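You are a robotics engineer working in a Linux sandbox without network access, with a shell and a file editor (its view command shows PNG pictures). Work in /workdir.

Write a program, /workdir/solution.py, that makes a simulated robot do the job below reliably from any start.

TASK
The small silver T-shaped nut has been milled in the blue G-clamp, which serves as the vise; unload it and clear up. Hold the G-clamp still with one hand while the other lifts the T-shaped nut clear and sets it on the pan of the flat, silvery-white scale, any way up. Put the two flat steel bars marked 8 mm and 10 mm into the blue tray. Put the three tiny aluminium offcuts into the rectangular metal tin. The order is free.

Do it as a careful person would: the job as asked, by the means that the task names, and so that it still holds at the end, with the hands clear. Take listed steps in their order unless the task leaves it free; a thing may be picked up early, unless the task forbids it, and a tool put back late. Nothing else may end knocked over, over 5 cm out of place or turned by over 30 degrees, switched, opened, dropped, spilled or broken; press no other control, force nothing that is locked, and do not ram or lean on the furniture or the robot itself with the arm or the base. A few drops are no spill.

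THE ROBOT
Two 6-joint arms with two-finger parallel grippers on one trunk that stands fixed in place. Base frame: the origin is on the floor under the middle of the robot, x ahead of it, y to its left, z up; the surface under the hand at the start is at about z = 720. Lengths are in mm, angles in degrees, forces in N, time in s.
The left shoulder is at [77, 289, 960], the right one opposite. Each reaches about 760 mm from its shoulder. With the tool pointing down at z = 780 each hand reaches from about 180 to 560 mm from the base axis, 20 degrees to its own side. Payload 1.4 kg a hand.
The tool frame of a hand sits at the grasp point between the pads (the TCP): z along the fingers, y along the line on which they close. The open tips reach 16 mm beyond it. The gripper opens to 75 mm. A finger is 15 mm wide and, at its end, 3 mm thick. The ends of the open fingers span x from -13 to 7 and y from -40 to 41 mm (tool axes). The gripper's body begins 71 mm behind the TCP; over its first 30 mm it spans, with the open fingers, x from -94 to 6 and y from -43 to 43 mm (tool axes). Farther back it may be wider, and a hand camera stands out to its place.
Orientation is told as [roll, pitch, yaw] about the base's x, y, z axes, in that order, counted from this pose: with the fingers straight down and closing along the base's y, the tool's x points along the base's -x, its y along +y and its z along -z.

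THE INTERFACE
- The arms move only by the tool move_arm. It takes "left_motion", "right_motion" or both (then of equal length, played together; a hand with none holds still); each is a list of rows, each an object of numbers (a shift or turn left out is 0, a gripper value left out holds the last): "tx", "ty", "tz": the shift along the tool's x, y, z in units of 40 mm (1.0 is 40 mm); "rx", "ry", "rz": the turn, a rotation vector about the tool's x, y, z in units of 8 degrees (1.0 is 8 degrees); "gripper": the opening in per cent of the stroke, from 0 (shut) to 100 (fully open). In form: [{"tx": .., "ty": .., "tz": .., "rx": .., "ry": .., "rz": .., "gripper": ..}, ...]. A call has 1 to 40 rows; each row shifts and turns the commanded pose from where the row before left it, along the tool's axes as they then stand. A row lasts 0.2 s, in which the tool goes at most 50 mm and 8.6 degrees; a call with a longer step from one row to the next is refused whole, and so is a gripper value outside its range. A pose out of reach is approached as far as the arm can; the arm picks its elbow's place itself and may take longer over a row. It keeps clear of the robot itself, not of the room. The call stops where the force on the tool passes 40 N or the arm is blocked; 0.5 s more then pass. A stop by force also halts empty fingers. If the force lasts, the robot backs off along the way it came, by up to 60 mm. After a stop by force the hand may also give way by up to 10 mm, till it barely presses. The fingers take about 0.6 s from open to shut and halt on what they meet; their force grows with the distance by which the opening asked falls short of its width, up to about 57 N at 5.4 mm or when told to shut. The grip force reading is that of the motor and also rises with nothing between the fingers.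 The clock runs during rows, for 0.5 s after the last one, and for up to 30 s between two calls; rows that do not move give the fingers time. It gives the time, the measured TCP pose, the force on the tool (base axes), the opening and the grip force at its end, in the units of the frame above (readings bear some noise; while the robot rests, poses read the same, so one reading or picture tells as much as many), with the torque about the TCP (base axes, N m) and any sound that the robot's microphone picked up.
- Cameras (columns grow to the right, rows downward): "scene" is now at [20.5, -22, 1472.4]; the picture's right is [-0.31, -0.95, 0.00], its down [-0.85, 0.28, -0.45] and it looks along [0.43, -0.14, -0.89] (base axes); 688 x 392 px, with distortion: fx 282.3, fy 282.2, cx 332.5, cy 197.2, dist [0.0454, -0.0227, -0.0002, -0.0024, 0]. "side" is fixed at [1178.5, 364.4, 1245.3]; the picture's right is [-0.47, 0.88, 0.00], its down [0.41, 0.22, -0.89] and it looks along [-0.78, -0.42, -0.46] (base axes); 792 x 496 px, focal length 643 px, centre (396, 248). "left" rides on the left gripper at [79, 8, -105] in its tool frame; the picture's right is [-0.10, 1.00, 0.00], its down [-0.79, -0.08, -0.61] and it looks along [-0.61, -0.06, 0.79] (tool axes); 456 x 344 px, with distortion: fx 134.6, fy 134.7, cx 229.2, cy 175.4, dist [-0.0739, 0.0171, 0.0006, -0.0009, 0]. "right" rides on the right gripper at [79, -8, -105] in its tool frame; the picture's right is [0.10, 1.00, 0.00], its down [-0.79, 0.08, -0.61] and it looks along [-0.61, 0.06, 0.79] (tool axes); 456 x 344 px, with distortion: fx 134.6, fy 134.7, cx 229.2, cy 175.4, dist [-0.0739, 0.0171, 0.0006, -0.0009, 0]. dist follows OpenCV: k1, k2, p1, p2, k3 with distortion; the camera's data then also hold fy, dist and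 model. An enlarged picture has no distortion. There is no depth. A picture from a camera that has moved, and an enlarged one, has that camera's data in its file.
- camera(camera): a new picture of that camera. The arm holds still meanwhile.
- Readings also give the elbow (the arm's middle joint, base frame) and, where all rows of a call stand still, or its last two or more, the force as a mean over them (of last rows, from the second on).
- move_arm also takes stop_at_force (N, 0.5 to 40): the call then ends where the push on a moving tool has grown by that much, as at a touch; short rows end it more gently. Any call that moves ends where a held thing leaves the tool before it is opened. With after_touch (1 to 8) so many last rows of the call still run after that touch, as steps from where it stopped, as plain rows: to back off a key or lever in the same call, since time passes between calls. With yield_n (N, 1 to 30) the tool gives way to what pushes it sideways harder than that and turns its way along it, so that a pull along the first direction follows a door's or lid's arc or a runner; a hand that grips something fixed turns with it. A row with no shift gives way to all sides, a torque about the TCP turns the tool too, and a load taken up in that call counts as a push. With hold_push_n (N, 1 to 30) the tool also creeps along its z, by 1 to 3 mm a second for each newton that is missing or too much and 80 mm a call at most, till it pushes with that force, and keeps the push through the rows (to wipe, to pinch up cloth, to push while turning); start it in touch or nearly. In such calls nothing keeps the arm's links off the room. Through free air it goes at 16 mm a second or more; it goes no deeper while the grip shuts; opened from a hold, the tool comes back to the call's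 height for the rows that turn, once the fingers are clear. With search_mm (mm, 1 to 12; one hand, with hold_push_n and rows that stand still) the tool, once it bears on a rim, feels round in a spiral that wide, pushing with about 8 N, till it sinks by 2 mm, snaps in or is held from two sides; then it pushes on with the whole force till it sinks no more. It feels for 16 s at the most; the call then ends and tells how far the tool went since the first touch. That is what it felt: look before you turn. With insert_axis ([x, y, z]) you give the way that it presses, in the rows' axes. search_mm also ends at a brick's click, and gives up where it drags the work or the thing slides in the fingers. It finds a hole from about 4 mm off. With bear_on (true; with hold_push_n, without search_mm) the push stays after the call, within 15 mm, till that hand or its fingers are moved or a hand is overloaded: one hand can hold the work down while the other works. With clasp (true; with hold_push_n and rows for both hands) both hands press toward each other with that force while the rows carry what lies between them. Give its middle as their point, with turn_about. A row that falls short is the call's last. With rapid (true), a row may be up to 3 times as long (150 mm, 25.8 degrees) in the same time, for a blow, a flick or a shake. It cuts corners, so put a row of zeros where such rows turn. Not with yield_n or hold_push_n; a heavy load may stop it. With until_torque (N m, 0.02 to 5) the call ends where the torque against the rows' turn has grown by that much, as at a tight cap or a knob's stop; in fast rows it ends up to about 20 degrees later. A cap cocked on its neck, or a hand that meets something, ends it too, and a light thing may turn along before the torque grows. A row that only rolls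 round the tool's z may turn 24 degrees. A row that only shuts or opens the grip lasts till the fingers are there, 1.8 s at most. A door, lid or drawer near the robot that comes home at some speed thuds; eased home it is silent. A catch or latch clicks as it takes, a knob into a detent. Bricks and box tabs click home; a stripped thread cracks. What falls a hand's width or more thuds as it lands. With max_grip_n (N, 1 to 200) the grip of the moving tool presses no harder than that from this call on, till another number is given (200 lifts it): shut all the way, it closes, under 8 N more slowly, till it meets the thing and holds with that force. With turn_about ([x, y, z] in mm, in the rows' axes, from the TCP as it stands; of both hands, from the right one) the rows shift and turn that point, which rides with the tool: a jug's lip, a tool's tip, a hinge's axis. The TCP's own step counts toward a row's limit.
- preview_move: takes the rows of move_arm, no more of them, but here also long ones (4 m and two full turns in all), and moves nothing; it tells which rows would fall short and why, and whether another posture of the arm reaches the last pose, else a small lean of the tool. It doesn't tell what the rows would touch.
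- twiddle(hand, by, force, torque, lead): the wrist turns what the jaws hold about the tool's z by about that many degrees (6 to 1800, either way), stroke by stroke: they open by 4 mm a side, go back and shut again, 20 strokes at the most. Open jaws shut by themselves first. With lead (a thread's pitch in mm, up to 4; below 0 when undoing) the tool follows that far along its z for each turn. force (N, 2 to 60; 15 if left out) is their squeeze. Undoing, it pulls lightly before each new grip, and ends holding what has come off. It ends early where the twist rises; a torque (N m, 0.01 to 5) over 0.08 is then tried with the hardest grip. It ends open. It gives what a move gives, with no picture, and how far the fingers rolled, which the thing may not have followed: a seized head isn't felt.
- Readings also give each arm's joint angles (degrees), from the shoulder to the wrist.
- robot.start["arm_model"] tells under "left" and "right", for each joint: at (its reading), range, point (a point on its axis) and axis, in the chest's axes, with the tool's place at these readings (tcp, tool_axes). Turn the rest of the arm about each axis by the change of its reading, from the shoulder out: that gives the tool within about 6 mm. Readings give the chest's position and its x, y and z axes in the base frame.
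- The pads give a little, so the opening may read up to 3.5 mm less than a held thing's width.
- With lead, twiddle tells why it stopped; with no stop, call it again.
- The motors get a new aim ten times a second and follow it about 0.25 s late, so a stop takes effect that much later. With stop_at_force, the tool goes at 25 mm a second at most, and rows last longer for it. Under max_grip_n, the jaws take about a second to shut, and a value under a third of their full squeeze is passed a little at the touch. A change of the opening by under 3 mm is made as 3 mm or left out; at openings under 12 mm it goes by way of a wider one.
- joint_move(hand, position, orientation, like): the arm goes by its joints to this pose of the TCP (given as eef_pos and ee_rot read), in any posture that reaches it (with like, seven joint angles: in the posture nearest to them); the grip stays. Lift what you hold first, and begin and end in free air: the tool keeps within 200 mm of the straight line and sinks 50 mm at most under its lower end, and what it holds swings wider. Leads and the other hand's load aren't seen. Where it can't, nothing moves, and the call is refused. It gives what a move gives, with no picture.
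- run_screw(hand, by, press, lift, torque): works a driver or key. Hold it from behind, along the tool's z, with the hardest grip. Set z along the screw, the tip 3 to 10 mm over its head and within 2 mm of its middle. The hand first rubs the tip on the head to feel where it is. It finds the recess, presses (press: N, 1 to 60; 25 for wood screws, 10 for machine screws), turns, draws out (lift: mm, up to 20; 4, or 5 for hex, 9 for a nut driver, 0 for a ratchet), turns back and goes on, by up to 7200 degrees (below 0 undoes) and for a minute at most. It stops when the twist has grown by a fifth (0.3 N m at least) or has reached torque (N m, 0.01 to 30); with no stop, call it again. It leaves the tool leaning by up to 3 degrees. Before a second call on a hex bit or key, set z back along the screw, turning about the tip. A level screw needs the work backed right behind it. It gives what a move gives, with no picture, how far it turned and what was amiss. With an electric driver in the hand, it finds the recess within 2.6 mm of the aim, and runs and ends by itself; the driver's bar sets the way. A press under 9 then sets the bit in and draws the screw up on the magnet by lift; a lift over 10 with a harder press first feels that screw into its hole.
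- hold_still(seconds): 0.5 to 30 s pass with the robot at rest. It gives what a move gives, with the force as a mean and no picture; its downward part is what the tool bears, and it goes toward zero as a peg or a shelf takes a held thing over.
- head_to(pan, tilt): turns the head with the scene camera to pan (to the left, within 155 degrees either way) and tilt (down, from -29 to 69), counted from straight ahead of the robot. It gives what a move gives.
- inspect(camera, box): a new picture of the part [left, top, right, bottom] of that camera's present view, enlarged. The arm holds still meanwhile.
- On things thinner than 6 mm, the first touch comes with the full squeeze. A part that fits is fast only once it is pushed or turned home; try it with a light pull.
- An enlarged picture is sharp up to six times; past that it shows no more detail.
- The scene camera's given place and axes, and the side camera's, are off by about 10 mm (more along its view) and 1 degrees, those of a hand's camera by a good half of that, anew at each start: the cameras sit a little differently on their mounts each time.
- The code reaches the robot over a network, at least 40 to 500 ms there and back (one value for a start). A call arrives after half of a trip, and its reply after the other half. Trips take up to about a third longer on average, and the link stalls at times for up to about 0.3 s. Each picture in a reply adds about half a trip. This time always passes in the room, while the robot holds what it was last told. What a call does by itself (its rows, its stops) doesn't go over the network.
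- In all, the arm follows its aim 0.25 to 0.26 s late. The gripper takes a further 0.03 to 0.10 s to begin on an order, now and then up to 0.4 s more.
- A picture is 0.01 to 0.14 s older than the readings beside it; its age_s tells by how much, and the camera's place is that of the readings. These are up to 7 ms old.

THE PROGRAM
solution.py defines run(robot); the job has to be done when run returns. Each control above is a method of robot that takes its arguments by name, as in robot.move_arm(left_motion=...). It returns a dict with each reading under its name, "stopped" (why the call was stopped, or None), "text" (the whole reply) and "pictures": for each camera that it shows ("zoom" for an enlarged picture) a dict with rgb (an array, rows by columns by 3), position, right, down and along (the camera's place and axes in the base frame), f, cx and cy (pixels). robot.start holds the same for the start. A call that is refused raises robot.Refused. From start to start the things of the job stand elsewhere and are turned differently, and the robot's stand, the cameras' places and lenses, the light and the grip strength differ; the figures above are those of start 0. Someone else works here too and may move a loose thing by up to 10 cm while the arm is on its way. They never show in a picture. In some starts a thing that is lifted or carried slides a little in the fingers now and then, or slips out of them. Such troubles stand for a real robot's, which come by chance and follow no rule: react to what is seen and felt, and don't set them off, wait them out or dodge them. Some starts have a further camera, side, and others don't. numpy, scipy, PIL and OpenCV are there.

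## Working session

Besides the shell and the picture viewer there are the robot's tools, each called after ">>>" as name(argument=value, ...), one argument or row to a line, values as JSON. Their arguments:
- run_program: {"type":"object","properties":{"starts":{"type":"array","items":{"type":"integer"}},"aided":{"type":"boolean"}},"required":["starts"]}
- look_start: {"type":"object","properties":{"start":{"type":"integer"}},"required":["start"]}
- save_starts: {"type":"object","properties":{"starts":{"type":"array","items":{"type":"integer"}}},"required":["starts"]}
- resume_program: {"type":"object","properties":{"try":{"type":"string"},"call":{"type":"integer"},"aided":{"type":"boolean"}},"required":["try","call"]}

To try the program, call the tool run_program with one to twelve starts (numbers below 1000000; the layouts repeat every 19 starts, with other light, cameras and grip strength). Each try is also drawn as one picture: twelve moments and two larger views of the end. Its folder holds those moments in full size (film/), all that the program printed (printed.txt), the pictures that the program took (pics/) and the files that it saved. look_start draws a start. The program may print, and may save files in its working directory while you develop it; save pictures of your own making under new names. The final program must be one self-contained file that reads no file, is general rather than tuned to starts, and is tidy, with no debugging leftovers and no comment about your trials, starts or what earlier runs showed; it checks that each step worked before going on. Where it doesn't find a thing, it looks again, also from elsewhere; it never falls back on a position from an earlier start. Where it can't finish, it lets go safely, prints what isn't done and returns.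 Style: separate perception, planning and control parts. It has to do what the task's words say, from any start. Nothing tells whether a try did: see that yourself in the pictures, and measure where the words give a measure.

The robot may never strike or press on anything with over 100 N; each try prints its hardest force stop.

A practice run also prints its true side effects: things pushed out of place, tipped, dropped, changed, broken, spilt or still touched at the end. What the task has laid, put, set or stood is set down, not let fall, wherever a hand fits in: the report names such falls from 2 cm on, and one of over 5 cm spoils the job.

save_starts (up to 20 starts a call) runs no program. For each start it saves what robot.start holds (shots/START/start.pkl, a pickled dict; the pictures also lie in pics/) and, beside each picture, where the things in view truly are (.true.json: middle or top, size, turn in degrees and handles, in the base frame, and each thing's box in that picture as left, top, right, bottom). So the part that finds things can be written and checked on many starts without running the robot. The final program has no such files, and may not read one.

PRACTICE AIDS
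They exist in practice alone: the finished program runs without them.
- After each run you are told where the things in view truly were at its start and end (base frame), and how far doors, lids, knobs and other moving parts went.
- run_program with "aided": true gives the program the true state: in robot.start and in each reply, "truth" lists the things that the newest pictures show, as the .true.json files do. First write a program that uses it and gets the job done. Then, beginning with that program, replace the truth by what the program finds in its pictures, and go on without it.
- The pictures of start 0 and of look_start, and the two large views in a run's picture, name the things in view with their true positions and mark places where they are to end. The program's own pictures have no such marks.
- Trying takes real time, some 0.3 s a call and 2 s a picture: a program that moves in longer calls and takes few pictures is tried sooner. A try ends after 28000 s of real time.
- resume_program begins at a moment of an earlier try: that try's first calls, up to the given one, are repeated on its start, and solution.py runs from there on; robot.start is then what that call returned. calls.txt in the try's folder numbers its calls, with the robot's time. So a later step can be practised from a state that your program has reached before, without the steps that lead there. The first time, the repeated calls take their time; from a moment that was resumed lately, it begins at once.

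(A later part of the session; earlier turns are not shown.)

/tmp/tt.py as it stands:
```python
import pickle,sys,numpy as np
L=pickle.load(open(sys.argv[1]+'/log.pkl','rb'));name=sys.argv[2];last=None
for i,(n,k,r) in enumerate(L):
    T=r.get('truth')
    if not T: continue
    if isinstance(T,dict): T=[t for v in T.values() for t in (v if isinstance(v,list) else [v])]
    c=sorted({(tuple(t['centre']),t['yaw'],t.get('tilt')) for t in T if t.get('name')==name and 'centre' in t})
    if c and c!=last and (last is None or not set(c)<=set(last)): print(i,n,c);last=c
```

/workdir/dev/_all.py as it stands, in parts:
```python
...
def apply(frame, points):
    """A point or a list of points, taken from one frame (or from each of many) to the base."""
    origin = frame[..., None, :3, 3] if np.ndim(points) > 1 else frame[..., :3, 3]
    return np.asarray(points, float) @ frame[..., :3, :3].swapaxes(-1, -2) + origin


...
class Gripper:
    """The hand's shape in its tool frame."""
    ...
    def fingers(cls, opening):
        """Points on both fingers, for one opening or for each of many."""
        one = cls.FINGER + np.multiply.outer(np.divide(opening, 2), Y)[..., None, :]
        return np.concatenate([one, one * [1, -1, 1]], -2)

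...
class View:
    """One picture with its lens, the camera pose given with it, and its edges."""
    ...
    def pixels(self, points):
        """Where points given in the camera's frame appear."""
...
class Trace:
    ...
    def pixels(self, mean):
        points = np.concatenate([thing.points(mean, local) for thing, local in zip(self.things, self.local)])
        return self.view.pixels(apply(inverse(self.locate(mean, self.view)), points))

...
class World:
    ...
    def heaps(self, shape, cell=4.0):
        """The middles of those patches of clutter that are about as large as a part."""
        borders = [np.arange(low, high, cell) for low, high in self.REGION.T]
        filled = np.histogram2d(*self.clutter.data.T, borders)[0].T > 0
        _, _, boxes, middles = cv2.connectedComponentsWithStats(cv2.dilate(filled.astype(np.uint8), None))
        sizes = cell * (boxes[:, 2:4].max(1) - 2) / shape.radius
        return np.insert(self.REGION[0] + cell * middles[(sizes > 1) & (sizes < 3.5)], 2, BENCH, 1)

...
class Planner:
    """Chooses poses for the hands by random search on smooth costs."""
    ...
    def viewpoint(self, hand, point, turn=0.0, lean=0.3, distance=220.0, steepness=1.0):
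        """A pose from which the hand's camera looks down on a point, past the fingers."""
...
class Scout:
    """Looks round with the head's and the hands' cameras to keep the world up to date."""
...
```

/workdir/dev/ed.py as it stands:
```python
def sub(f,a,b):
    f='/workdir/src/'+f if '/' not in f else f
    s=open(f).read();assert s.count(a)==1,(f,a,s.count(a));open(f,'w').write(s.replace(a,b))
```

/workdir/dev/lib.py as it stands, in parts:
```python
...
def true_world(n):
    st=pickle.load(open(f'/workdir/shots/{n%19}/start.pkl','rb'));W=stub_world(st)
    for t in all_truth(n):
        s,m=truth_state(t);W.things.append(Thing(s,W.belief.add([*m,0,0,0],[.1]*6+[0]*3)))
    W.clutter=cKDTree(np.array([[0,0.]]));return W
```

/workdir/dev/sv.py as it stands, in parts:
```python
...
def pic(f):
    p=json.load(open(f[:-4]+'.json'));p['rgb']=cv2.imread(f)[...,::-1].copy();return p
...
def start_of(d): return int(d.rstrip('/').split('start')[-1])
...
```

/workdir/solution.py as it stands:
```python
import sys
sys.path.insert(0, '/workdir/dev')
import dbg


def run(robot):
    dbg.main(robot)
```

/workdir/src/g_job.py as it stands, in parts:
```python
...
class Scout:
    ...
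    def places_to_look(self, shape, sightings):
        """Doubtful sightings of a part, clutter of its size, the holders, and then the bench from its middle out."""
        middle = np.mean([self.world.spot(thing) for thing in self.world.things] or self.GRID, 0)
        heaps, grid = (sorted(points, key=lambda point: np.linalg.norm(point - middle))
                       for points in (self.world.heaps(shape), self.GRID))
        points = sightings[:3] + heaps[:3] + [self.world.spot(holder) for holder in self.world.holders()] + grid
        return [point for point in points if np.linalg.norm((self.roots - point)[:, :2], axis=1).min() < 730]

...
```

>>> run_program(
  starts=[4020,4021,4022,4034],
  aided=true,
)

```text
start 4020: the program ran to its end; ended at 685 s after 341 calls; force stops 0; side effects: none; picture: runs/031_start4020/film.png
truly, at the start (base frame, mm): g clamp middle [500.0, -53.0, 733.0], turned 0.0 degrees; t-slot nut middle [552.0, -66.0, 729.0], turned -90.0 degrees; parts scale pan top [460.0, -385.0, 738.0], turned 0.0 degrees; steel parallel middle [445.0, 49.0, 725.0], turned 125.0 degrees; hardware tray middle [399.0, -185.0, 735.0], turned 173.0 degrees; steel parallel middle [559.0, -186.0, 724.0], turned -81.0 degrees; aluminium offcut middle [585.0, 114.0, 726.0], turned -140.0 degrees; offcut tin middle [470.0, 255.0, 745.0], turned -136.0 degrees; aluminium offcut middle [534.0, 31.0, 726.0], turned -35.0 degrees; aluminium offcut middle [346.0, 204.0, 726.0], turned -99.0 degrees; parts scale middle [460.0, -403.0, 729.0], turned 0.0 degrees; spanner middle [660.0, -153.0, 725.0], turned -78.0 degrees; parts scale tare button middle [515.0, -489.0, 739.0], slid to -0.0 (shut 0.0, open 2.0)
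truly, at the end (base frame, mm): g clamp middle [498.0, -50.0, 733.0], turned 0.0 degrees; t-slot nut middle [461.0, -383.0, 747.0], turned -107.0 degrees; parts scale pan top [460.0, -385.0, 738.0], turned 0.0 degrees; steel parallel middle [430.0, -192.0, 729.0], turned 48.0 degrees; hardware tray middle [399.0, -185.0, 735.0], turned 173.0 degrees; steel parallel middle [369.0, -177.0, 728.0], turned -128.0 degrees; aluminium offcut middle [474.0, 255.0, 730.0], turned 166.0 degrees; offcut tin middle [470.0, 255.0, 745.0], turned -136.0 degrees; aluminium offcut middle [439.0, 227.0, 730.0], turned 39.0 degrees; aluminium offcut middle [497.0, 286.0, 730.0], turned -54.0 degrees
truly, parts that move: parts scale tare button slides from 0 (shut) to 2 (open) mm: -0 at the start, -0 to -0 on the way, -0 at the end
Setback: the bar is not where it was.
Done: 3 x offcut to the tin.
Done: 2 x bar to the tray.
Done: 1 x nut to the scale.

start 4021: the program ran to its end; ended at 642 s after 298 calls; force stops 0; side effects: none; picture: runs/031_start4021/film.png
truly, at the start (base frame, mm): g clamp middle [527.0, 251.0, 733.0], turned 45.0 degrees; t-slot nut middle [573.0, 279.0, 729.0], turned -45.0 degrees; parts scale pan top [733.0, -12.0, 738.0], turned 45.0 degrees; steel parallel middle [401.0, 124.0, 725.0], turned -67.0 degrees; hardware tray middle [580.0, 71.0, 735.0], turned 45.0 degrees; steel parallel middle [689.0, 146.0, 724.0], turned -132.0 degrees; aluminium offcut middle [556.0, 573.0, 726.0], turned -54.0 degrees; offcut tin middle [245.0, 517.0, 745.0], turned 35.0 degrees; aluminium offcut middle [293.0, 343.0, 726.0], turned -80.0 degrees; aluminium offcut middle [275.0, 298.0, 726.0], turned -65.0 degrees
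truly, at the end (base frame, mm): g clamp middle [529.0, 249.0, 733.0], turned 43.0 degrees; t-slot nut middle [679.0, -14.0, 747.0], turned 62.0 degrees; parts scale pan top [733.0, -12.0, 738.0], turned 45.0 degrees; steel parallel middle [601.0, 95.0, 729.0], turned -34.0 degrees; hardware tray middle [580.0, 71.0, 735.0], turned 45.0 degrees; steel parallel middle [563.0, 44.0, 728.0], turned 143.0 degrees; aluminium offcut middle [276.0, 540.0, 730.0], turned -52.0 degrees; offcut tin middle [245.0, 517.0, 745.0], turned 35.0 degrees; aluminium offcut middle [247.0, 520.0, 730.0], turned 64.0 degrees; aluminium offcut middle [215.0, 495.0, 730.0], turned 18.0 degrees
truly, parts that move: parts scale tare button slides from 0 (shut) to 2 (open) mm: -0 at the start, -0 to -0 on the way, -0 at the end
Done: 3 x offcut to the tin.
Done: 2 x bar to the tray.
Done: 1 x nut to the scale.

start 4022: the program ran to its end; ended at 876 s after 329 calls; force stops 0; side effects: none; picture: runs/031_start4022/film.png
truly, at the start (base frame, mm): g clamp middle [450.0, -189.0, 733.0], turned 0.0 degrees; t-slot nut middle [502.0, -202.0, 729.0], turned -90.0 degrees; parts scale pan top [410.0, -521.0, 738.0], turned 0.0 degrees; steel parallel middle [280.0, -196.0, 725.0], turned 93.0 degrees; hardware tray middle [360.0, -354.0, 735.0], turned 0.0 degrees; steel parallel middle [479.0, -356.0, 724.0], turned 94.0 degrees; aluminium offcut middle [639.0, 9.0, 726.0], turned 159.0 degrees; offcut tin middle [493.0, 116.0, 745.0], turned 14.0 degrees; aluminium offcut middle [513.0, -8.0, 726.0], turned -17.0 degrees; aluminium offcut middle [278.0, 20.0, 726.0], turned 9.0 degrees; parts scale middle [410.0, -539.0, 729.0], turned 0.0 degrees; spanner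 middle [610.0, -288.0, 725.0], turned -78.0 degrees
truly, at the end (base frame, mm): g clamp middle [449.0, -190.0, 733.0], turned -2.0 degrees; t-slot nut middle [411.0, -519.0, 747.0], turned -126.0 degrees; parts scale pan top [410.0, -521.0, 738.0], turned 0.0 degrees; steel parallel middle [400.0, -353.0, 729.0], turned -91.0 degrees; hardware tray middle [360.0, -354.0, 735.0], turned 0.0 degrees; steel parallel middle [328.0, -357.0, 728.0], turned -2.0 degrees; aluminium offcut middle [527.0, 125.0, 730.0], turned 120.0 degrees; offcut tin middle [491.0, 115.0, 745.0], turned 14.0 degrees; aluminium offcut middle [491.0, 114.0, 730.0], turned 51.0 degrees; aluminium offcut middle [453.0, 106.0, 730.0], turned 9.0 degrees; parts scale middle [410.0, -539.0, 729.0], turned 0.0 degrees
truly, parts that move: parts scale tare button slides from 0 (shut) to 2 (open) mm: -0 at the start, -0 to -0 on the way, -0 at the end
Done: 3 x offcut to the tin.
Done: 2 x bar to the tray.
Done: 1 x nut to the scale.

start 4034: the program ran to its end; ended at 658 s after 319 calls; force stops 0; side effects: none; picture: runs/031_start4034/film.png
truly, at the start (base frame, mm): g clamp middle [550.0, -240.0, 733.0], turned 0.0 degrees; t-slot nut middle [602.0, -253.0, 729.0], turned -90.0 degrees; parts scale pan top [510.0, -572.0, 738.0], turned 0.0 degrees; steel parallel middle [377.0, -211.0, 725.0], turned -58.0 degrees; hardware tray middle [430.0, -392.0, 735.0], turned 13.0 degrees; steel parallel middle [609.0, -418.0, 724.0], turned 13.0 degrees; aluminium offcut middle [725.0, 91.0, 726.0], turned -153.0 degrees; offcut tin middle [415.0, 126.0, 745.0], turned -141.0 degrees; aluminium offcut middle [558.0, 20.0, 726.0], turned -69.0 degrees; aluminium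 offcut middle [453.0, -25.0, 726.0], turned -172.0 degrees; parts scale middle [510.0, -590.0, 729.0], turned 0.0 degrees; spanner middle [710.0, -340.0, 725.0], turned -78.0 degrees
truly, at the end (base frame, mm): g clamp middle [550.0, -240.0, 733.0], turned 0.0 degrees; t-slot nut middle [508.0, -571.0, 747.0], turned -123.0 degrees; parts scale pan top [510.0, -572.0, 738.0], turned 0.0 degrees; steel parallel middle [397.0, -402.0, 729.0], turned 133.0 degrees; hardware tray middle [430.0, -392.0, 735.0], turned 13.0 degrees; steel parallel middle [463.0, -387.0, 728.0], turned -46.0 degrees; aluminium offcut middle [397.0, 91.0, 730.0], turned -154.0 degrees; offcut tin middle [418.0, 123.0, 745.0], turned -141.0 degrees; aluminium offcut middle [447.0, 150.0, 730.0], turned 20.0 degrees; aluminium offcut middle [416.0, 125.0, 730.0], turned -116.0 degrees
truly, parts that move: parts scale tare button slides from 0 (shut) to 2 (open) mm: -0 at the start, -0 to -0 on the way, -0 at the end
Done: 3 x offcut to the tin.
Done: 2 x bar to the tray.
Done: 1 x nut to the scale.
```

```bash
cd /workdir && for d in runs/031_*; do echo == $d; grep "LOOK\|admit \(left\|right\).*-> \[\|verify\|TAKE\|PRINT Set\|Error" $d/dbg.txt | grep -v "@4(\|@18(" | sed 's/want 1 cands \([^ ]*\).*->/\1/; s/^\[\([0-9]*\) [0-9]*s\]/\1/' | cut -c1-70 | paste -sd'|' ; done
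```

```text
== runs/031_start4020
44 LOOK offcut left [521.  31.]|47 admit left offcut 0.83 [583. 115.](-2.2 0.6 -0°)|50 verify offcut  True (-1.6 2.0 -0°) rise 0 tilt 0|50 TAKE offcut left c0.3 l-24 r0 s-3 m12 o44 w19|70 LOOK offcut left [521.  31.]|73 admit left offcut 0.78 [533.  31.](-0.8 0.4 -0°)|76 verify offcut  True (-0.1 0.2 -1°) rise 0 tilt 0|76 TAKE offcut left c0.1 l-20 r0 s3 m27 o42 w17|96 LOOK offcut left [521.  31.]|99 LOOK offcut left [573. 115.]|102 LOOK offcut left [340. 205.]|105 admit left offcut 0.84 [346. 206.](0.5 2.4 -1°)|111 verify offcut  True (0.3 2.4 -2°) rise 1 tilt 6|111 TAKE offcut left c0.2 l-26 r-5 s2 m23 o44 w19|131 LOOK bar right [ 542. -180.]|136 admit right bar 0.58#1 [497. -52.]#1(51.8 -101.2 55°)|142 verify bar #1 False (51.5 -101.5 55°) rise 0 tilt 0|142 LOOK bar left [430.  51.]|147 admit left bar 0.67 [444.  50.](-1.3 1.0 -0°)|150 verify bar  True (-1.4 1.0 -0°) rise 0 tilt 0|152 TAKE bar right c0.2 l-18 r0 s-2 m19 o59 w34|158 PRINT Setback: the bar is not where it was.|180 LOOK bar left [441.  48.]|186 admit left bar 1.01 [391. 131.](2.2 1.9 -1°)|189 verify bar  True (2.4 2.0 -1°) rise 0 tilt 0|191 TAKE bar right c6.1 l-34 r0 s1 m11 o55 w34|212 LOOK bar right [ 543. -185.]|221 verify bar #1@4 False (12.7 44.1 -55°) rise 0 tilt 0|221 LOOK bar left [374. 127.]|226 LOOK bar left [691. 577.]|229 LOOK bar right [ 456. -403.]|234 LOOK bar right [ 395. -186.]|237 LOOK bar left [469. 255.]|242 LOOK bar right [ 500. -120.]|247 admit right bar 1.01 [ 555. -186.](-4.1 -0.1 -1°)|253 verify bar  True (-4.5 -1.1 -1°) rise 0 tilt 0|253 TAKE bar right c0.8 l-14 r0 s2 m22 o59 w34|273 LOOK nut right [ 318. -664.]|276 LOOK nut right [ 626. -666.]|279 LOOK nut right [ 318. -721.]|282 LOOK nut right [ 456. -403.]|285 LOOK nut right [ 395. -186.]|288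 LOOK nut left [469. 255.]|293 LOOK nut right [ 500. -120.]|298 admit right nut 0.73 [550. -67.](-1.7 -1.3 -0°)|301 verify nut  True (-1.6 -1.3 -0°) rise 0 tilt 0|303 TAKE clamp left c10.5 l-46 r16 s-33 m13 o38 w21|315 TAKE nut right c3.5 l-14 r8 s2 m18 o47 w22
== runs/031_start4021
46 LOOK offcut left [697. 145.]|49 LOOK offcut left [566. 569.]|52 admit left offcut 0.77 [560. 586.](3.6 12.6 -1°)|55 verify offcut  True (3.1 11.3 -0°) rise 0 tilt 0|55 TAKE offcut left c6.7 l-24 r0 s-3 m19 o47 w22|75 LOOK offcut left [566. 569.]|78 LOOK offcut left [164. 716.]|81 LOOK offcut left [590.  72.]|84 LOOK offcut left [260. 520.]|87 LOOK offcut left [500. 120.]|90 LOOK offcut left [670. 120.]|93 LOOK offcut left [500. 360.]|96 admit left offcut 0.61#1 [572. 290.]#1|102 verify offcut #1 False  rise 1 tilt 5|102 LOOK offcut left [670. 360.]|105 LOOK offcut left [330. 120.]|108 LOOK offcut left [330. 360.]|111 admit left offcut 0.73 [297. 349.](4.3 6.5 1°)|114 verify offcut  True (4.5 6.2 1°) rise 0 tilt 0|114 TAKE offcut left c0.8 l-14 r-1 s-4 m17 o43 w17|134 LOOK offcut left [330. 360.]|137 admit left offcut 0.73 [280. 304.](4.6 5.6 -0°)|143 verify offcut  True (4.9 5.6 -0°) rise 0 tilt 0|143 TAKE offcut left c1.4 l-12 r-1 s-6 m23 o47 w21|165 LOOK bar left [291. 317.]|168 LOOK bar left [566. 569.]|171 LOOK bar left [149. 489.]|174 LOOK bar left [590.  72.]|177 admit left bar 1.13 [695. 154.](6.4 7.6 0°)|180 verify bar  True (6.1 7.8 0°) rise 0 tilt 0|180 TAKE bar left c10.4 l-50 r-2 s-17 m3 o58 w34|200 LOOK bar left [590.  72.]|203 LOOK bar left [260. 520.]|206 LOOK bar left [500. 120.]|209 admit left bar 0.92 [407. 131.](6.0 7.2 -0°)|212 verify bar  True (6.1 7.3 -0°) rise 0 tilt 0|212 TAKE bar left c1.9 l-13 r0 s8 m63 o62 w35|232 LOOK nut left [697. 145.]|235 LOOK nut left [566.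 569.]|238 LOOK nut left [164. 716.]|241 LOOK nut left [590.  72.]|244 LOOK nut left [260. 520.]|247 LOOK nut left [500. 120.]|250 LOOK nut left [670. 120.]|253 LOOK nut left [500. 360.]|256 admit left nut 0.75 [579. 288.](5.6 8.7 3°)|259 verify nut  True (5.2 8.7 2°) rise 0 tilt 0|261 TAKE clamp right c11.4 l-50 r-7 s-1 m28 o35 w11|271 TAKE nut left c8.6 l-16 r0 s19 m0 o53 w22
== runs/031_start4022
44 LOOK offcut right [509.  -3.]|50 admit right offcut 0.62 [515.  -8.](1.8 -0.1 -0°)|53 verify offcut  True (1.7 -0.5 -1°) rise 0 tilt 0|55 TAKE offcut left c1.1 l-23 r1 s10 m15 o51 w25|76 LOOK offcut right [509.  -3.]|81 LOOK offcut left [637.  15.]|86 admit left offcut 0.80 [641.  10.](2.2 1.1 -2°)|89 verify offcut  True (1.0 1.4 -2°) rise 0 tilt 0|91 TAKE offcut right c2.0 l-47 r-1 s-7 m8 o50 w24|112 LOOK offcut left [637.  15.]|118 LOOK offcut right [ 278. -702.]|123 LOOK offcut right [ 415. -530.]|126 LOOK offcut right [ 363. -346.]|129 LOOK offcut left [498. 127.]|134 LOOK offcut right [ 500. -120.]|139 LOOK offcut right [ 500. -360.]|142 LOOK offcut right [ 330. -120.]|145 admit right offcut 0.90 [279.  20.](1.0 -0.0 1°)|148 verify offcut  True (0.7 1.1 0°) rise 0 tilt 0|150 TAKE offcut left c1.7 l0 r1 s9 m48 o49 w22|170 LOOK bar right [ 472. -349.]|175 admit right bar 0.96 [ 479. -358.](0.2 -1.6 -0°)|181 verify bar  True (0.4 -1.7 -0°) rise 0 tilt 0|181 TAKE bar right c1.2 l-7 r1 s-1 m17 o53 w34|201 LOOK bar right [ 472. -349.]|204 LOOK bar right [509.  -3.]|207 LOOK bar left [637.  15.]|212 LOOK bar right [ 415. -530.]|217 LOOK bar right [ 363. -346.]|220 LOOK bar left [498. 127.]|225 LOOK bar right [ 500. -120.]|230 LOOK bar right [ 500. -360.]|233 LOOK bar right [ 330. -120.]|236 admit right bar 1.08 [ 281. -196.](1.1 -0.3 -0°)|239 verify bar  True (0.4 -0.1 -1°)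 rise 0 tilt 0|239 TAKE bar right c5.0 l-15 r0 s-3 m24 o60 w34|259 LOOK nut right [509.  -3.]|262 LOOK nut left [637.  15.]|267 LOOK nut right [ 278. -702.]|272 LOOK nut right [ 415. -530.]|275 LOOK nut right [ 363. -346.]|278 LOOK nut left [498. 127.]|283 LOOK nut right [ 500. -120.]|288 admit right nut 0.76 [ 504. -203.](2.1 -1.4 -0°)|291 verify nut  True (1.9 -1.5 -0°) rise 0 tilt 0|293 TAKE clamp left c13.7 l-46 r19 s-35 m32 o38 w21|303 TAKE nut right c2.0 l-15 r6 s1 m61 o46 w21
== runs/031_start4034
44 LOOK offcut right [ 334. -302.]|50 LOOK offcut right [ 334. -224.]|53 LOOK offcut right [450. -19.]|56 admit right offcut 0.88 [455. -30.](1.9 -5.0 -0°)|59 verify offcut  True (2.1 -5.4 -1°) rise 0 tilt 0|61 TAKE offcut left c0.0 l-16 r0 s0 m31 o43 w19|81 LOOK offcut right [450. -19.]|86 admit right offcut 0.78 [561.  15.](2.8 -5.4 -1°)|89 verify offcut  True (2.9 -5.4 -1°) rise 0 tilt 0|91 TAKE offcut left c0.2 l-25 r0 s1 m12 o40 w17|111 LOOK offcut right [450. -19.]|116 LOOK offcut right [ 516. -583.]|119 LOOK offcut right [ 436. -386.]|122 LOOK offcut left [421. 131.]|127 LOOK offcut right [ 500. -360.]|132 LOOK offcut right [ 500. -120.]|135 LOOK offcut right [ 330. -360.]|138 LOOK offcut right [ 670. -360.]|141 LOOK offcut right [ 330. -120.]|144 LOOK offcut right [ 670. -120.]|147 LOOK offcut right [ 500. -600.]|150 LOOK offcut right [ 330. -600.]|153 LOOK offcut right [ 670. -600.]|156 LOOK offcut left [500. 120.]|161 LOOK offcut left [330. 120.]|164 LOOK offcut left [670. 120.]|167 admit left offcut 0.91 [729.  89.](3.8 -2.3 -2°)|170 verify offcut  True (3.9 -5.7 -2°) rise 0 tilt 0|170 TAKE offcut left c22.0 l-50 r12 s22 m0 o43 w22|190 LOOK bar right [ 334. -302.]|195 admit right bar 1.12 [ 379. -214.](1.7 -2.9 0°)|198 verify bar  True (1.7 -3.5 0°) rise 0 tilt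 0|198 TAKE bar right c5.5 l-10 r1 s-10 m19 o63 w34|218 LOOK bar right [ 334. -302.]|221 LOOK bar right [ 334. -224.]|224 LOOK bar right [ 604. -409.]|227 admit right bar 1.06 [ 609. -423.](0.4 -4.7 -1°)|230 verify bar  True (0.6 -4.8 -0°) rise 0 tilt 0|230 TAKE bar right c4.1 l-26 r-1 s3 m28 o59 w34|250 LOOK nut right [ 334. -302.]|253 LOOK nut right [ 334. -224.]|256 LOOK nut right [450. -19.]|259 LOOK nut right [ 516. -583.]|262 LOOK nut right [ 436. -386.]|265 LOOK nut left [421. 131.]|270 LOOK nut right [ 500. -360.]|275 admit right nut 0.67 [ 606. -258.](3.6 -4.6 -2°)|278 verify nut  True (3.3 -5.3 -1°) rise 0 tilt 0|280 TAKE clamp left c62.9 l-48 r-19 s-4 m1 o44 w21|292 TAKE nut right c0.1 l-18 r0 s-3 m21 o47 w21
```

```bash
cd /workdir && cat > /tmp/g3.py <<'E'
import sys; sys.path.insert(0,'/workdir/dev')
from sv import *
out=[]
for d in ['runs/031_start4020','runs/031_start4021','runs/031_start4022','runs/031_start4034','runs/029_start4018','runs/029_start4019']:
    f=[f for f in sorted(glob.glob(d+'/pics/*scene.png')) if '/000_' not in f][0]
    v=View(pic(f),'scene');W=true_world(start_of(d));P=Planner(W);im=v.rgb.copy()
    roots=np.array([W.models[h].kinematics.root for h in HANDS])
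    for p in Scout.GRID:
        dd=np.linalg.norm((roots-p)[:,:2],axis=1)
        if dd.min()<730:
            u=v.pixels(apply(inverse(v.given),p));cv2.circle(im,tuple(u.astype(int)),2,(255,0,0),-1)
            if abs(p[1])>500 or p[0]>600:
              for a in Scout.ANGLES:
                T=P.viewpoint(HANDS[dd.argmin()],p,*a);q=apply(T,Gripper.fingers(75)[[0,len(Gripper.FINGER)]]);
                for r in q:
                    r=r.copy();h=r[2]-BENCH;r[2]=BENCH
                    u=v.pixels(apply(inverse(v.given),r));cv2.circle(im,tuple(u.astype(int)),1,(0,255,0) if h>130 else (255,255,0),-1)
    out.append(im[:300])
cv2.imwrite('/tmp/g.png',np.vstack([np.hstack(out[i:i+2]) for i in (0,2,4)])[...,::-1])
E
python3 /tmp/g3.py
```

```text
(no output)
```

View /tmp/g.png

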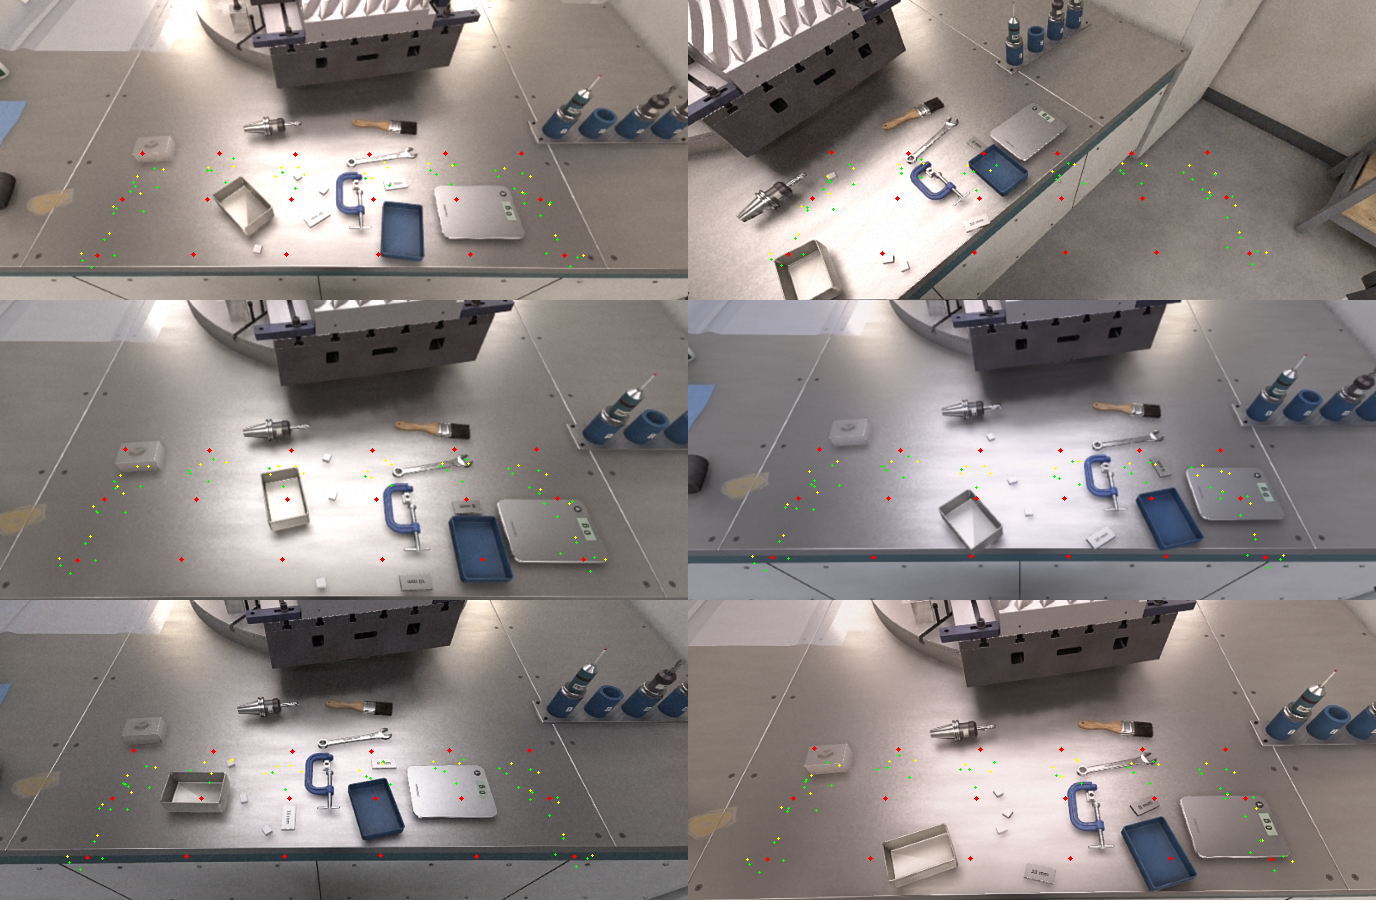

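```bash
cd /workdir && cat > /tmp/e.py <<'E'
import sys; sys.path.insert(0,'/workdir/dev')
from ed import sub
sub('g_job.py','''        points = sightings[:3] + heaps[:3] + [self''','''        heaps = [point for point in heaps if np.linalg.norm(point - middle) < 480]
        points = sightings[:3] + heaps[:3] + [self''')
E
python3 /tmp/e.py && sed -n '/^class Scout/,/def measure_fingertips/p' src/g_job.py; echo "tin scale" > dev/BLIND
```

```text
class Scout:
    """Looks round with the head's and the hands' cameras to keep the world up to date."""

    PANS = (0, 9, -9)
    # Turn, lean and distance of the hand for looks at one place from different sides.
    ANGLES = ((0.0, 0.1, 220), (0.7, 0.4, 270), (-0.7, 0.25, 320))
    CLOSE_ANGLES = ((-0.5, 0.3, 190), (0.5, 0.3, 190))
    GRID = cuboid((330, 500, 670), np.arange(-600, 601, 240), (BENCH,))

    def __init__(self, robot, hands, world, planner):
        self.head, self.hands, self.world, self.planner = Head(robot), hands, world, planner
        self.roots = np.array([hand.arm.kinematics.root for hand in hands.values()])
        self.pans = itertools.cycle(self.PANS)
        self.leads, self.misses, self.measured, self.calibrated = {}, Counter(), set(), set()

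    def survey(self, wanted):
        """Build the world anew from the head's pictures, and note where to look for what they do not show."""
        for hand in self.hands.values():
            self.measure_fingertips(hand)
            hand.withdraw()
        views = self.head.pictures(next(self.pans), self.roots)
        before = {thing.shape: self.world.spot(thing)[:2] for thing in self.world.things if thing.shape.large}
        self.world.forget()
        sightings = {}
        for shape, count in wanted.items():
            candidates = self.world.candidates(views, [shape], World.REGION, count=3 + 2 * count) if count else []
            if not self.world.admit(views, candidates, count, SURE) and shape in before:
                unmoved = [trial for trial in candidates if np.linalg.norm(trial.place[:2] - before[shape]) < 15]
                self.world.admit(views, unmoved, count, FAINT)
            sightings[shape] = [np.append(trial.place[:2], BENCH) for trial in candidates if trial.likeness > FAINT
                                and self.world.free_spots(shape, BENCH, trial.place[None, :2])]
        self.world.map_clutter(views)
        self.leads = {shape.name: self.places_to_look(shape, points) for shape, points in sightings.items()}

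    def places_to_look(self, shape, sightings):
        """Doubtful sightings of a part, clutter of its size, the holders, and then the bench from its middle out."""
        middle = np.mean([self.world.spot(thing) for thing in self.world.things] or self.GRID, 0)
        heaps, grid = (sorted(points, key=lambda point: np.linalg.norm(point - middle))
                       for points in (self.world.heaps(shape), self.GRID))
        heaps = [point for point in heaps if np.linalg.norm(point - middle) < 480]
        points = sightings[:3] + heaps[:3] + [self.world.spot(holder) for holder in self.world.holders()] + grid
        return [point for point in points if np.linalg.norm((self.roots - point)[:, :2], axis=1).min() < 730]

    def measure_fingertips(self, hand):
```

>>> run_program(
  starts=[4023,4040],
  aided=true,
)

```text
start 4023: the program ran to its end; ended at 574 s after 274 calls; force stops 0; side effects: none; picture: runs/032_start4023/film.png
truly, at the start (base frame, mm): g clamp middle [500.0, -63.0, 733.0], turned 0.0 degrees; t-slot nut middle [552.0, -76.0, 729.0], turned -90.0 degrees; parts scale pan top [460.0, -395.0, 738.0], turned 0.0 degrees; steel parallel middle [330.0, 19.0, 725.0], turned 162.0 degrees; hardware tray middle [368.0, -192.0, 735.0], turned 7.0 degrees; steel parallel middle [522.0, -213.0, 724.0], turned -42.0 degrees; aluminium offcut middle [644.0, 184.0, 726.0], turned -47.0 degrees; offcut tin middle [540.0, 386.0, 745.0], turned 26.0 degrees; aluminium offcut middle [515.0, 145.0, 726.0], turned -4.0 degrees; aluminium offcut middle [468.0, 225.0, 726.0], turned -123.0 degrees; parts scale middle [460.0, -413.0, 729.0], turned 0.0 degrees; parts scale tare button middle [515.0, -499.0, 739.0], slid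 to -0.0 (shut 0.0, open 2.0)
truly, at the end (base frame, mm): g clamp middle [501.0, -64.0, 733.0], turned -1.0 degrees; t-slot nut middle [461.0, -394.0, 747.0], turned -103.0 degrees; parts scale pan top [460.0, -395.0, 738.0], turned 0.0 degrees; steel parallel middle [406.0, -187.0, 729.0], turned -84.0 degrees; hardware tray middle [368.0, -192.0, 735.0], turned 7.0 degrees; steel parallel middle [337.0, -199.0, 728.0], turned 5.0 degrees; aluminium offcut middle [567.0, 346.0, 730.0], turned -65.0 degrees; offcut tin middle [529.0, 334.0, 745.0], turned 26.0 degrees; aluminium offcut middle [493.0, 324.0, 730.0], turned 31.0 degrees; aluminium offcut middle [537.0, 341.0, 730.0], turned -153.0 degrees
truly, parts that move: parts scale tare button slides from 0 (shut) to 2 (open) mm: -0 at the start, -0 to -0 on the way, -0 at the end
Done: 3 x offcut to the tin.
Done: 2 x bar to the tray.
Done: 1 x nut to the scale.

start 4040: the program ran to its end; ended at 470 s after 239 calls; force stops 0; side effects: none; picture: runs/032_start4040/film.png
truly, at the start (base frame, mm): g clamp middle [527.0, 251.0, 733.0], turned 45.0 degrees; t-slot nut middle [573.0, 279.0, 729.0], turned -45.0 degrees; parts scale pan top [733.0, -12.0, 738.0], turned 45.0 degrees; steel parallel middle [401.0, 124.0, 725.0], turned -67.0 degrees; hardware tray middle [580.0, 71.0, 735.0], turned 45.0 degrees; steel parallel middle [689.0, 146.0, 724.0], turned -132.0 degrees; aluminium offcut middle [556.0, 573.0, 726.0], turned -54.0 degrees; offcut tin middle [245.0, 517.0, 745.0], turned 35.0 degrees; aluminium offcut middle [293.0, 343.0, 726.0], turned -80.0 degrees; aluminium offcut middle [275.0, 298.0, 726.0], turned -65.0 degrees; ball-nose milling tool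 middle [475.0, 692.0, 750.0], turned 53.0 degrees
truly, at the end (base frame, mm): g clamp middle [527.0, 248.0, 733.0], turned 44.0 degrees; t-slot nut middle [686.0, -8.0, 747.0], turned 51.0 degrees; parts scale pan top [733.0, -12.0, 738.0], turned 45.0 degrees; steel parallel middle [554.0, 46.0, 729.0], turned -20.0 degrees; hardware tray middle [580.0, 71.0, 735.0], turned 45.0 degrees; steel parallel middle [608.0, 94.0, 728.0], turned 152.0 degrees; aluminium offcut middle [278.0, 540.0, 730.0], turned -55.0 degrees; offcut tin middle [245.0, 522.0, 745.0], turned 35.0 degrees; aluminium offcut middle [247.0, 519.0, 730.0], turned 23.0 degrees; aluminium offcut middle [219.0, 504.0, 730.0], turned 22.0 degrees; aluminium test block middle [148.0, 884.0, 740.0], turned -40.0 degrees
truly, parts that move: parts scale tare button slides from 0 (shut) to 2 (open) mm: -0 at the start, -0 to -0 on the way, -0 at the end
Done: 3 x offcut to the tin.
Done: 2 x bar to the tray.
Done: 1 x nut to the scale.
```

```bash
cd /workdir && python3 /tmp/tt.py runs/032_start4023 'offcut tin' | head -20; for d in runs/032_*; do echo == $d; grep "LOOK\|admit \(left\|right\).*-> \[\|verify\|TAKE\|PRINT Set\|Error" $d/dbg.txt | grep -v "@4(\|@18(" | sed 's/want 1 cands \([^ ]*\).*->/\1/; s/^\[\([0-9]*\) [0-9]*s\]/\1/' | cut -c1-70 | paste -sd'|' ; done
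```

```text
0 start [((540.0, 386.0, 745.0), 26.0, 0)]
132 move_arm [((529.0, 334.0, 745.0), 26.0, 0)]
== runs/032_start4023
44 LOOK scale right [ 662. -163.]|50 LOOK scale right [ 375. -188.]|53 LOOK scale left [500. 120.]|58 LOOK scale right [ 500. -120.]|63 LOOK scale left [330. 120.]|68 LOOK scale right [ 330. -120.]|73 LOOK scale left [670. 120.]|78 LOOK scale right [ 670. -120.]|83 LOOK scale left [500. 360.]|88 LOOK scale right [ 500. -360.]|93 admit right scale 0.91 [ 471. -408.](10.5 4.8 1°)|93 LOOK tin right [ 662. -163.]|96 LOOK tin right [ 375. -188.]|99 LOOK tin left [500. 120.]|104 LOOK tin right [ 500. -120.]|109 LOOK tin left [330. 120.]|114 LOOK tin right [ 330. -120.]|119 LOOK tin left [670. 120.]|124 LOOK tin right [ 670. -120.]|129 LOOK tin left [500. 360.]|134 admit left tin 0.88 [534. 343.](5.1 8.7 0°)|134 TAKE offcut left c0.0 l-19 r0 s0 m53 o41 w18|154 TAKE offcut left c0.7 l-33 r-1 s-5 m1 o46 w22|174 TAKE offcut left c0.0 l-17 r0 s0 m47 o45 w21|196 TAKE bar right c0.1 l-24 r0 s0 m53 o57 w34|216 TAKE bar right c0.0 l-18 r0 s0 m47 o58 w35|238 TAKE clamp left c9.9 l-47 r15 s-34 m11 o42 w21|248 TAKE nut right c4.4 l-14 r9 s0 m16 o45 w21
== runs/032_start4040
46 LOOK scale left [714. 278.]|49 LOOK scale right [709. -11.]|54 admit right scale 0.87 [745. -18.](-1.5 6.9 0°)|54 LOOK tin left [714. 278.]|59 LOOK tin right [709. -11.]|64 LOOK tin left [584.  62.]|69 LOOK tin left [500. 360.]|72 LOOK tin left [500. 120.]|75 LOOK tin left [330. 360.]|78 LOOK tin left [670. 360.]|81 LOOK tin left [330. 120.]|84 LOOK tin left [670. 120.]|87 LOOK tin left [500. 600.]|90 LOOK tin right [ 500. -120.]|95 LOOK tin left [330. 600.]|100 admit left tin 0.70 [243. 524.](-2.0 6.8 0°)|100 TAKE offcut left c0.1 l-23 r-1 s-1 m19 o46 w22|120 TAKE offcut left c0.0 l-17 r0 s0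 m19 o41 w17|140 TAKE offcut left c0.0 l-18 r0 s1 m16 o46 w21|160 TAKE bar left c4.6 l-21 r0 s14 m52 o66 w34|180 TAKE bar left c14.7 l-45 r-3 s-19 m9 o65 w35|202 TAKE clamp right c8.5 l-50 r-6 s0 m32 o34 w11|212 TAKE nut left c8.6 l-14 r0 s19 m0 o53 w21
```

```bash
cd /workdir && rm dev/BLIND && ls dev/DROP dev/PROBE 2>&1 | head -2; cat src/*.py > solution.py && cp solution.py dev/sol_v4.py && python3 -c "import solution; print('ok')" && awk 'length>120' solution.py | wc -l; diff dev/sol_v3.py solution.py
```

```text
ls: cannot access 'dev/DROP': No such file or directory
ls: cannot access 'dev/PROBE': No such file or directory
ok
0
1168a1169,1176
>     def heaps(self, shape, cell=4.0):
>         """The middles of those patches of clutter that are about as large as a part."""
>         borders = [np.arange(low, high, cell) for low, high in self.REGION.T]
>         filled = np.histogram2d(*self.clutter.data.T, borders)[0].T > 0
>         _, _, boxes, middles = cv2.connectedComponentsWithStats(cv2.dilate(filled.astype(np.uint8), None))
>         sizes = cell * (boxes[:, 2:4].max(1) - 2) / shape.radius
>         return np.insert(self.REGION[0] + cell * middles[(sizes > 1) & (sizes < 3.5)], 2, BENCH, 1)
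> 
1867c1875
<         self.leads, self.measured, self.calibrated = {}, set(), set()
---
>         self.leads, self.misses, self.measured, self.calibrated = {}, Counter(), set(), set()
1870c1878
<         """Build the world anew from the head's pictures, and note doubtful sightings as leads."""
---
>         """Build the world anew from the head's pictures, and note where to look for what they do not show."""
1876a1885
>         sightings = {}
1882,1884c1891,1892
<             spots = [trial.place[:2] for trial in candidates if trial.likeness > FAINT]
<             self.leads[shape.name] = [np.append(spot, BENCH) for spot in spots
<                                       if self.world.free_spots(shape, BENCH, spot[None])]
---
>             sightings[shape] = [np.append(trial.place[:2], BENCH) for trial in candidates if trial.likeness > FAINT
>                                 and self.world.free_spots(shape, BENCH, trial.place[None, :2])]
1885a1894,1903
>         self.leads = {shape.name: self.places_to_look(shape, points) for shape, points in sightings.items()}
> 
>     def places_to_look(self, shape, sightings):
>         """Doubtful sightings of a part, clutter of its size, the holders, and then the bench from its middle out."""
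>         middle = np.mean([self.world.spot(thing) for thing in self.world.things] or self.GRID, 0)
>         heaps, grid = (sorted(points, key=lambda point: np.linalg.norm(point - middle))
>                        for points in (self.world.heaps(shape), self.GRID))
>         heaps = [point for point in heaps if np.linalg.norm(point - middle) < 480]
>         points = sightings[:3] + heaps[:3] + [self.world.spot(holder) for holder in self.world.holders()] + grid
>         return [point for point in points if np.linalg.norm((self.roots - point)[:, :2], axis=1).min() < 730]
1966,1973c1984,1992
<         """Look for a part where the head saw something like it, in the holders and then all over."""
<         holders = [self.world.spot(holder) for holder in self.world.holders()]
<         for point in self.leads[shapes[0].name][:3] + holders + list(self.GRID):
<             hand = self.nearest_hand(point)
<             if np.linalg.norm((hand.arm.kinematics.root - point)[:2]) < 730:
<                 if self.look_for(hand, shapes, point, 140, LIKELY, self.ANGLES[:1]):
<                     return
<         print(f"No {shapes[0].name} was found.")
---
>         """Follow the leads to a part until one is found; after a search in vain, the next looks from another side."""
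>         name = shapes[0].name
>         leads, angle = self.leads[name], self.ANGLES[self.misses[name] % len(self.ANGLES)]
>         while leads:
>             if self.look_for(self.nearest_hand(leads[0]), shapes, leads[0], 140, LIKELY, [angle]):
>                 return
>             leads.pop(0)
>         self.misses[name] += 1
>         print(f"No {name} was found.")
```

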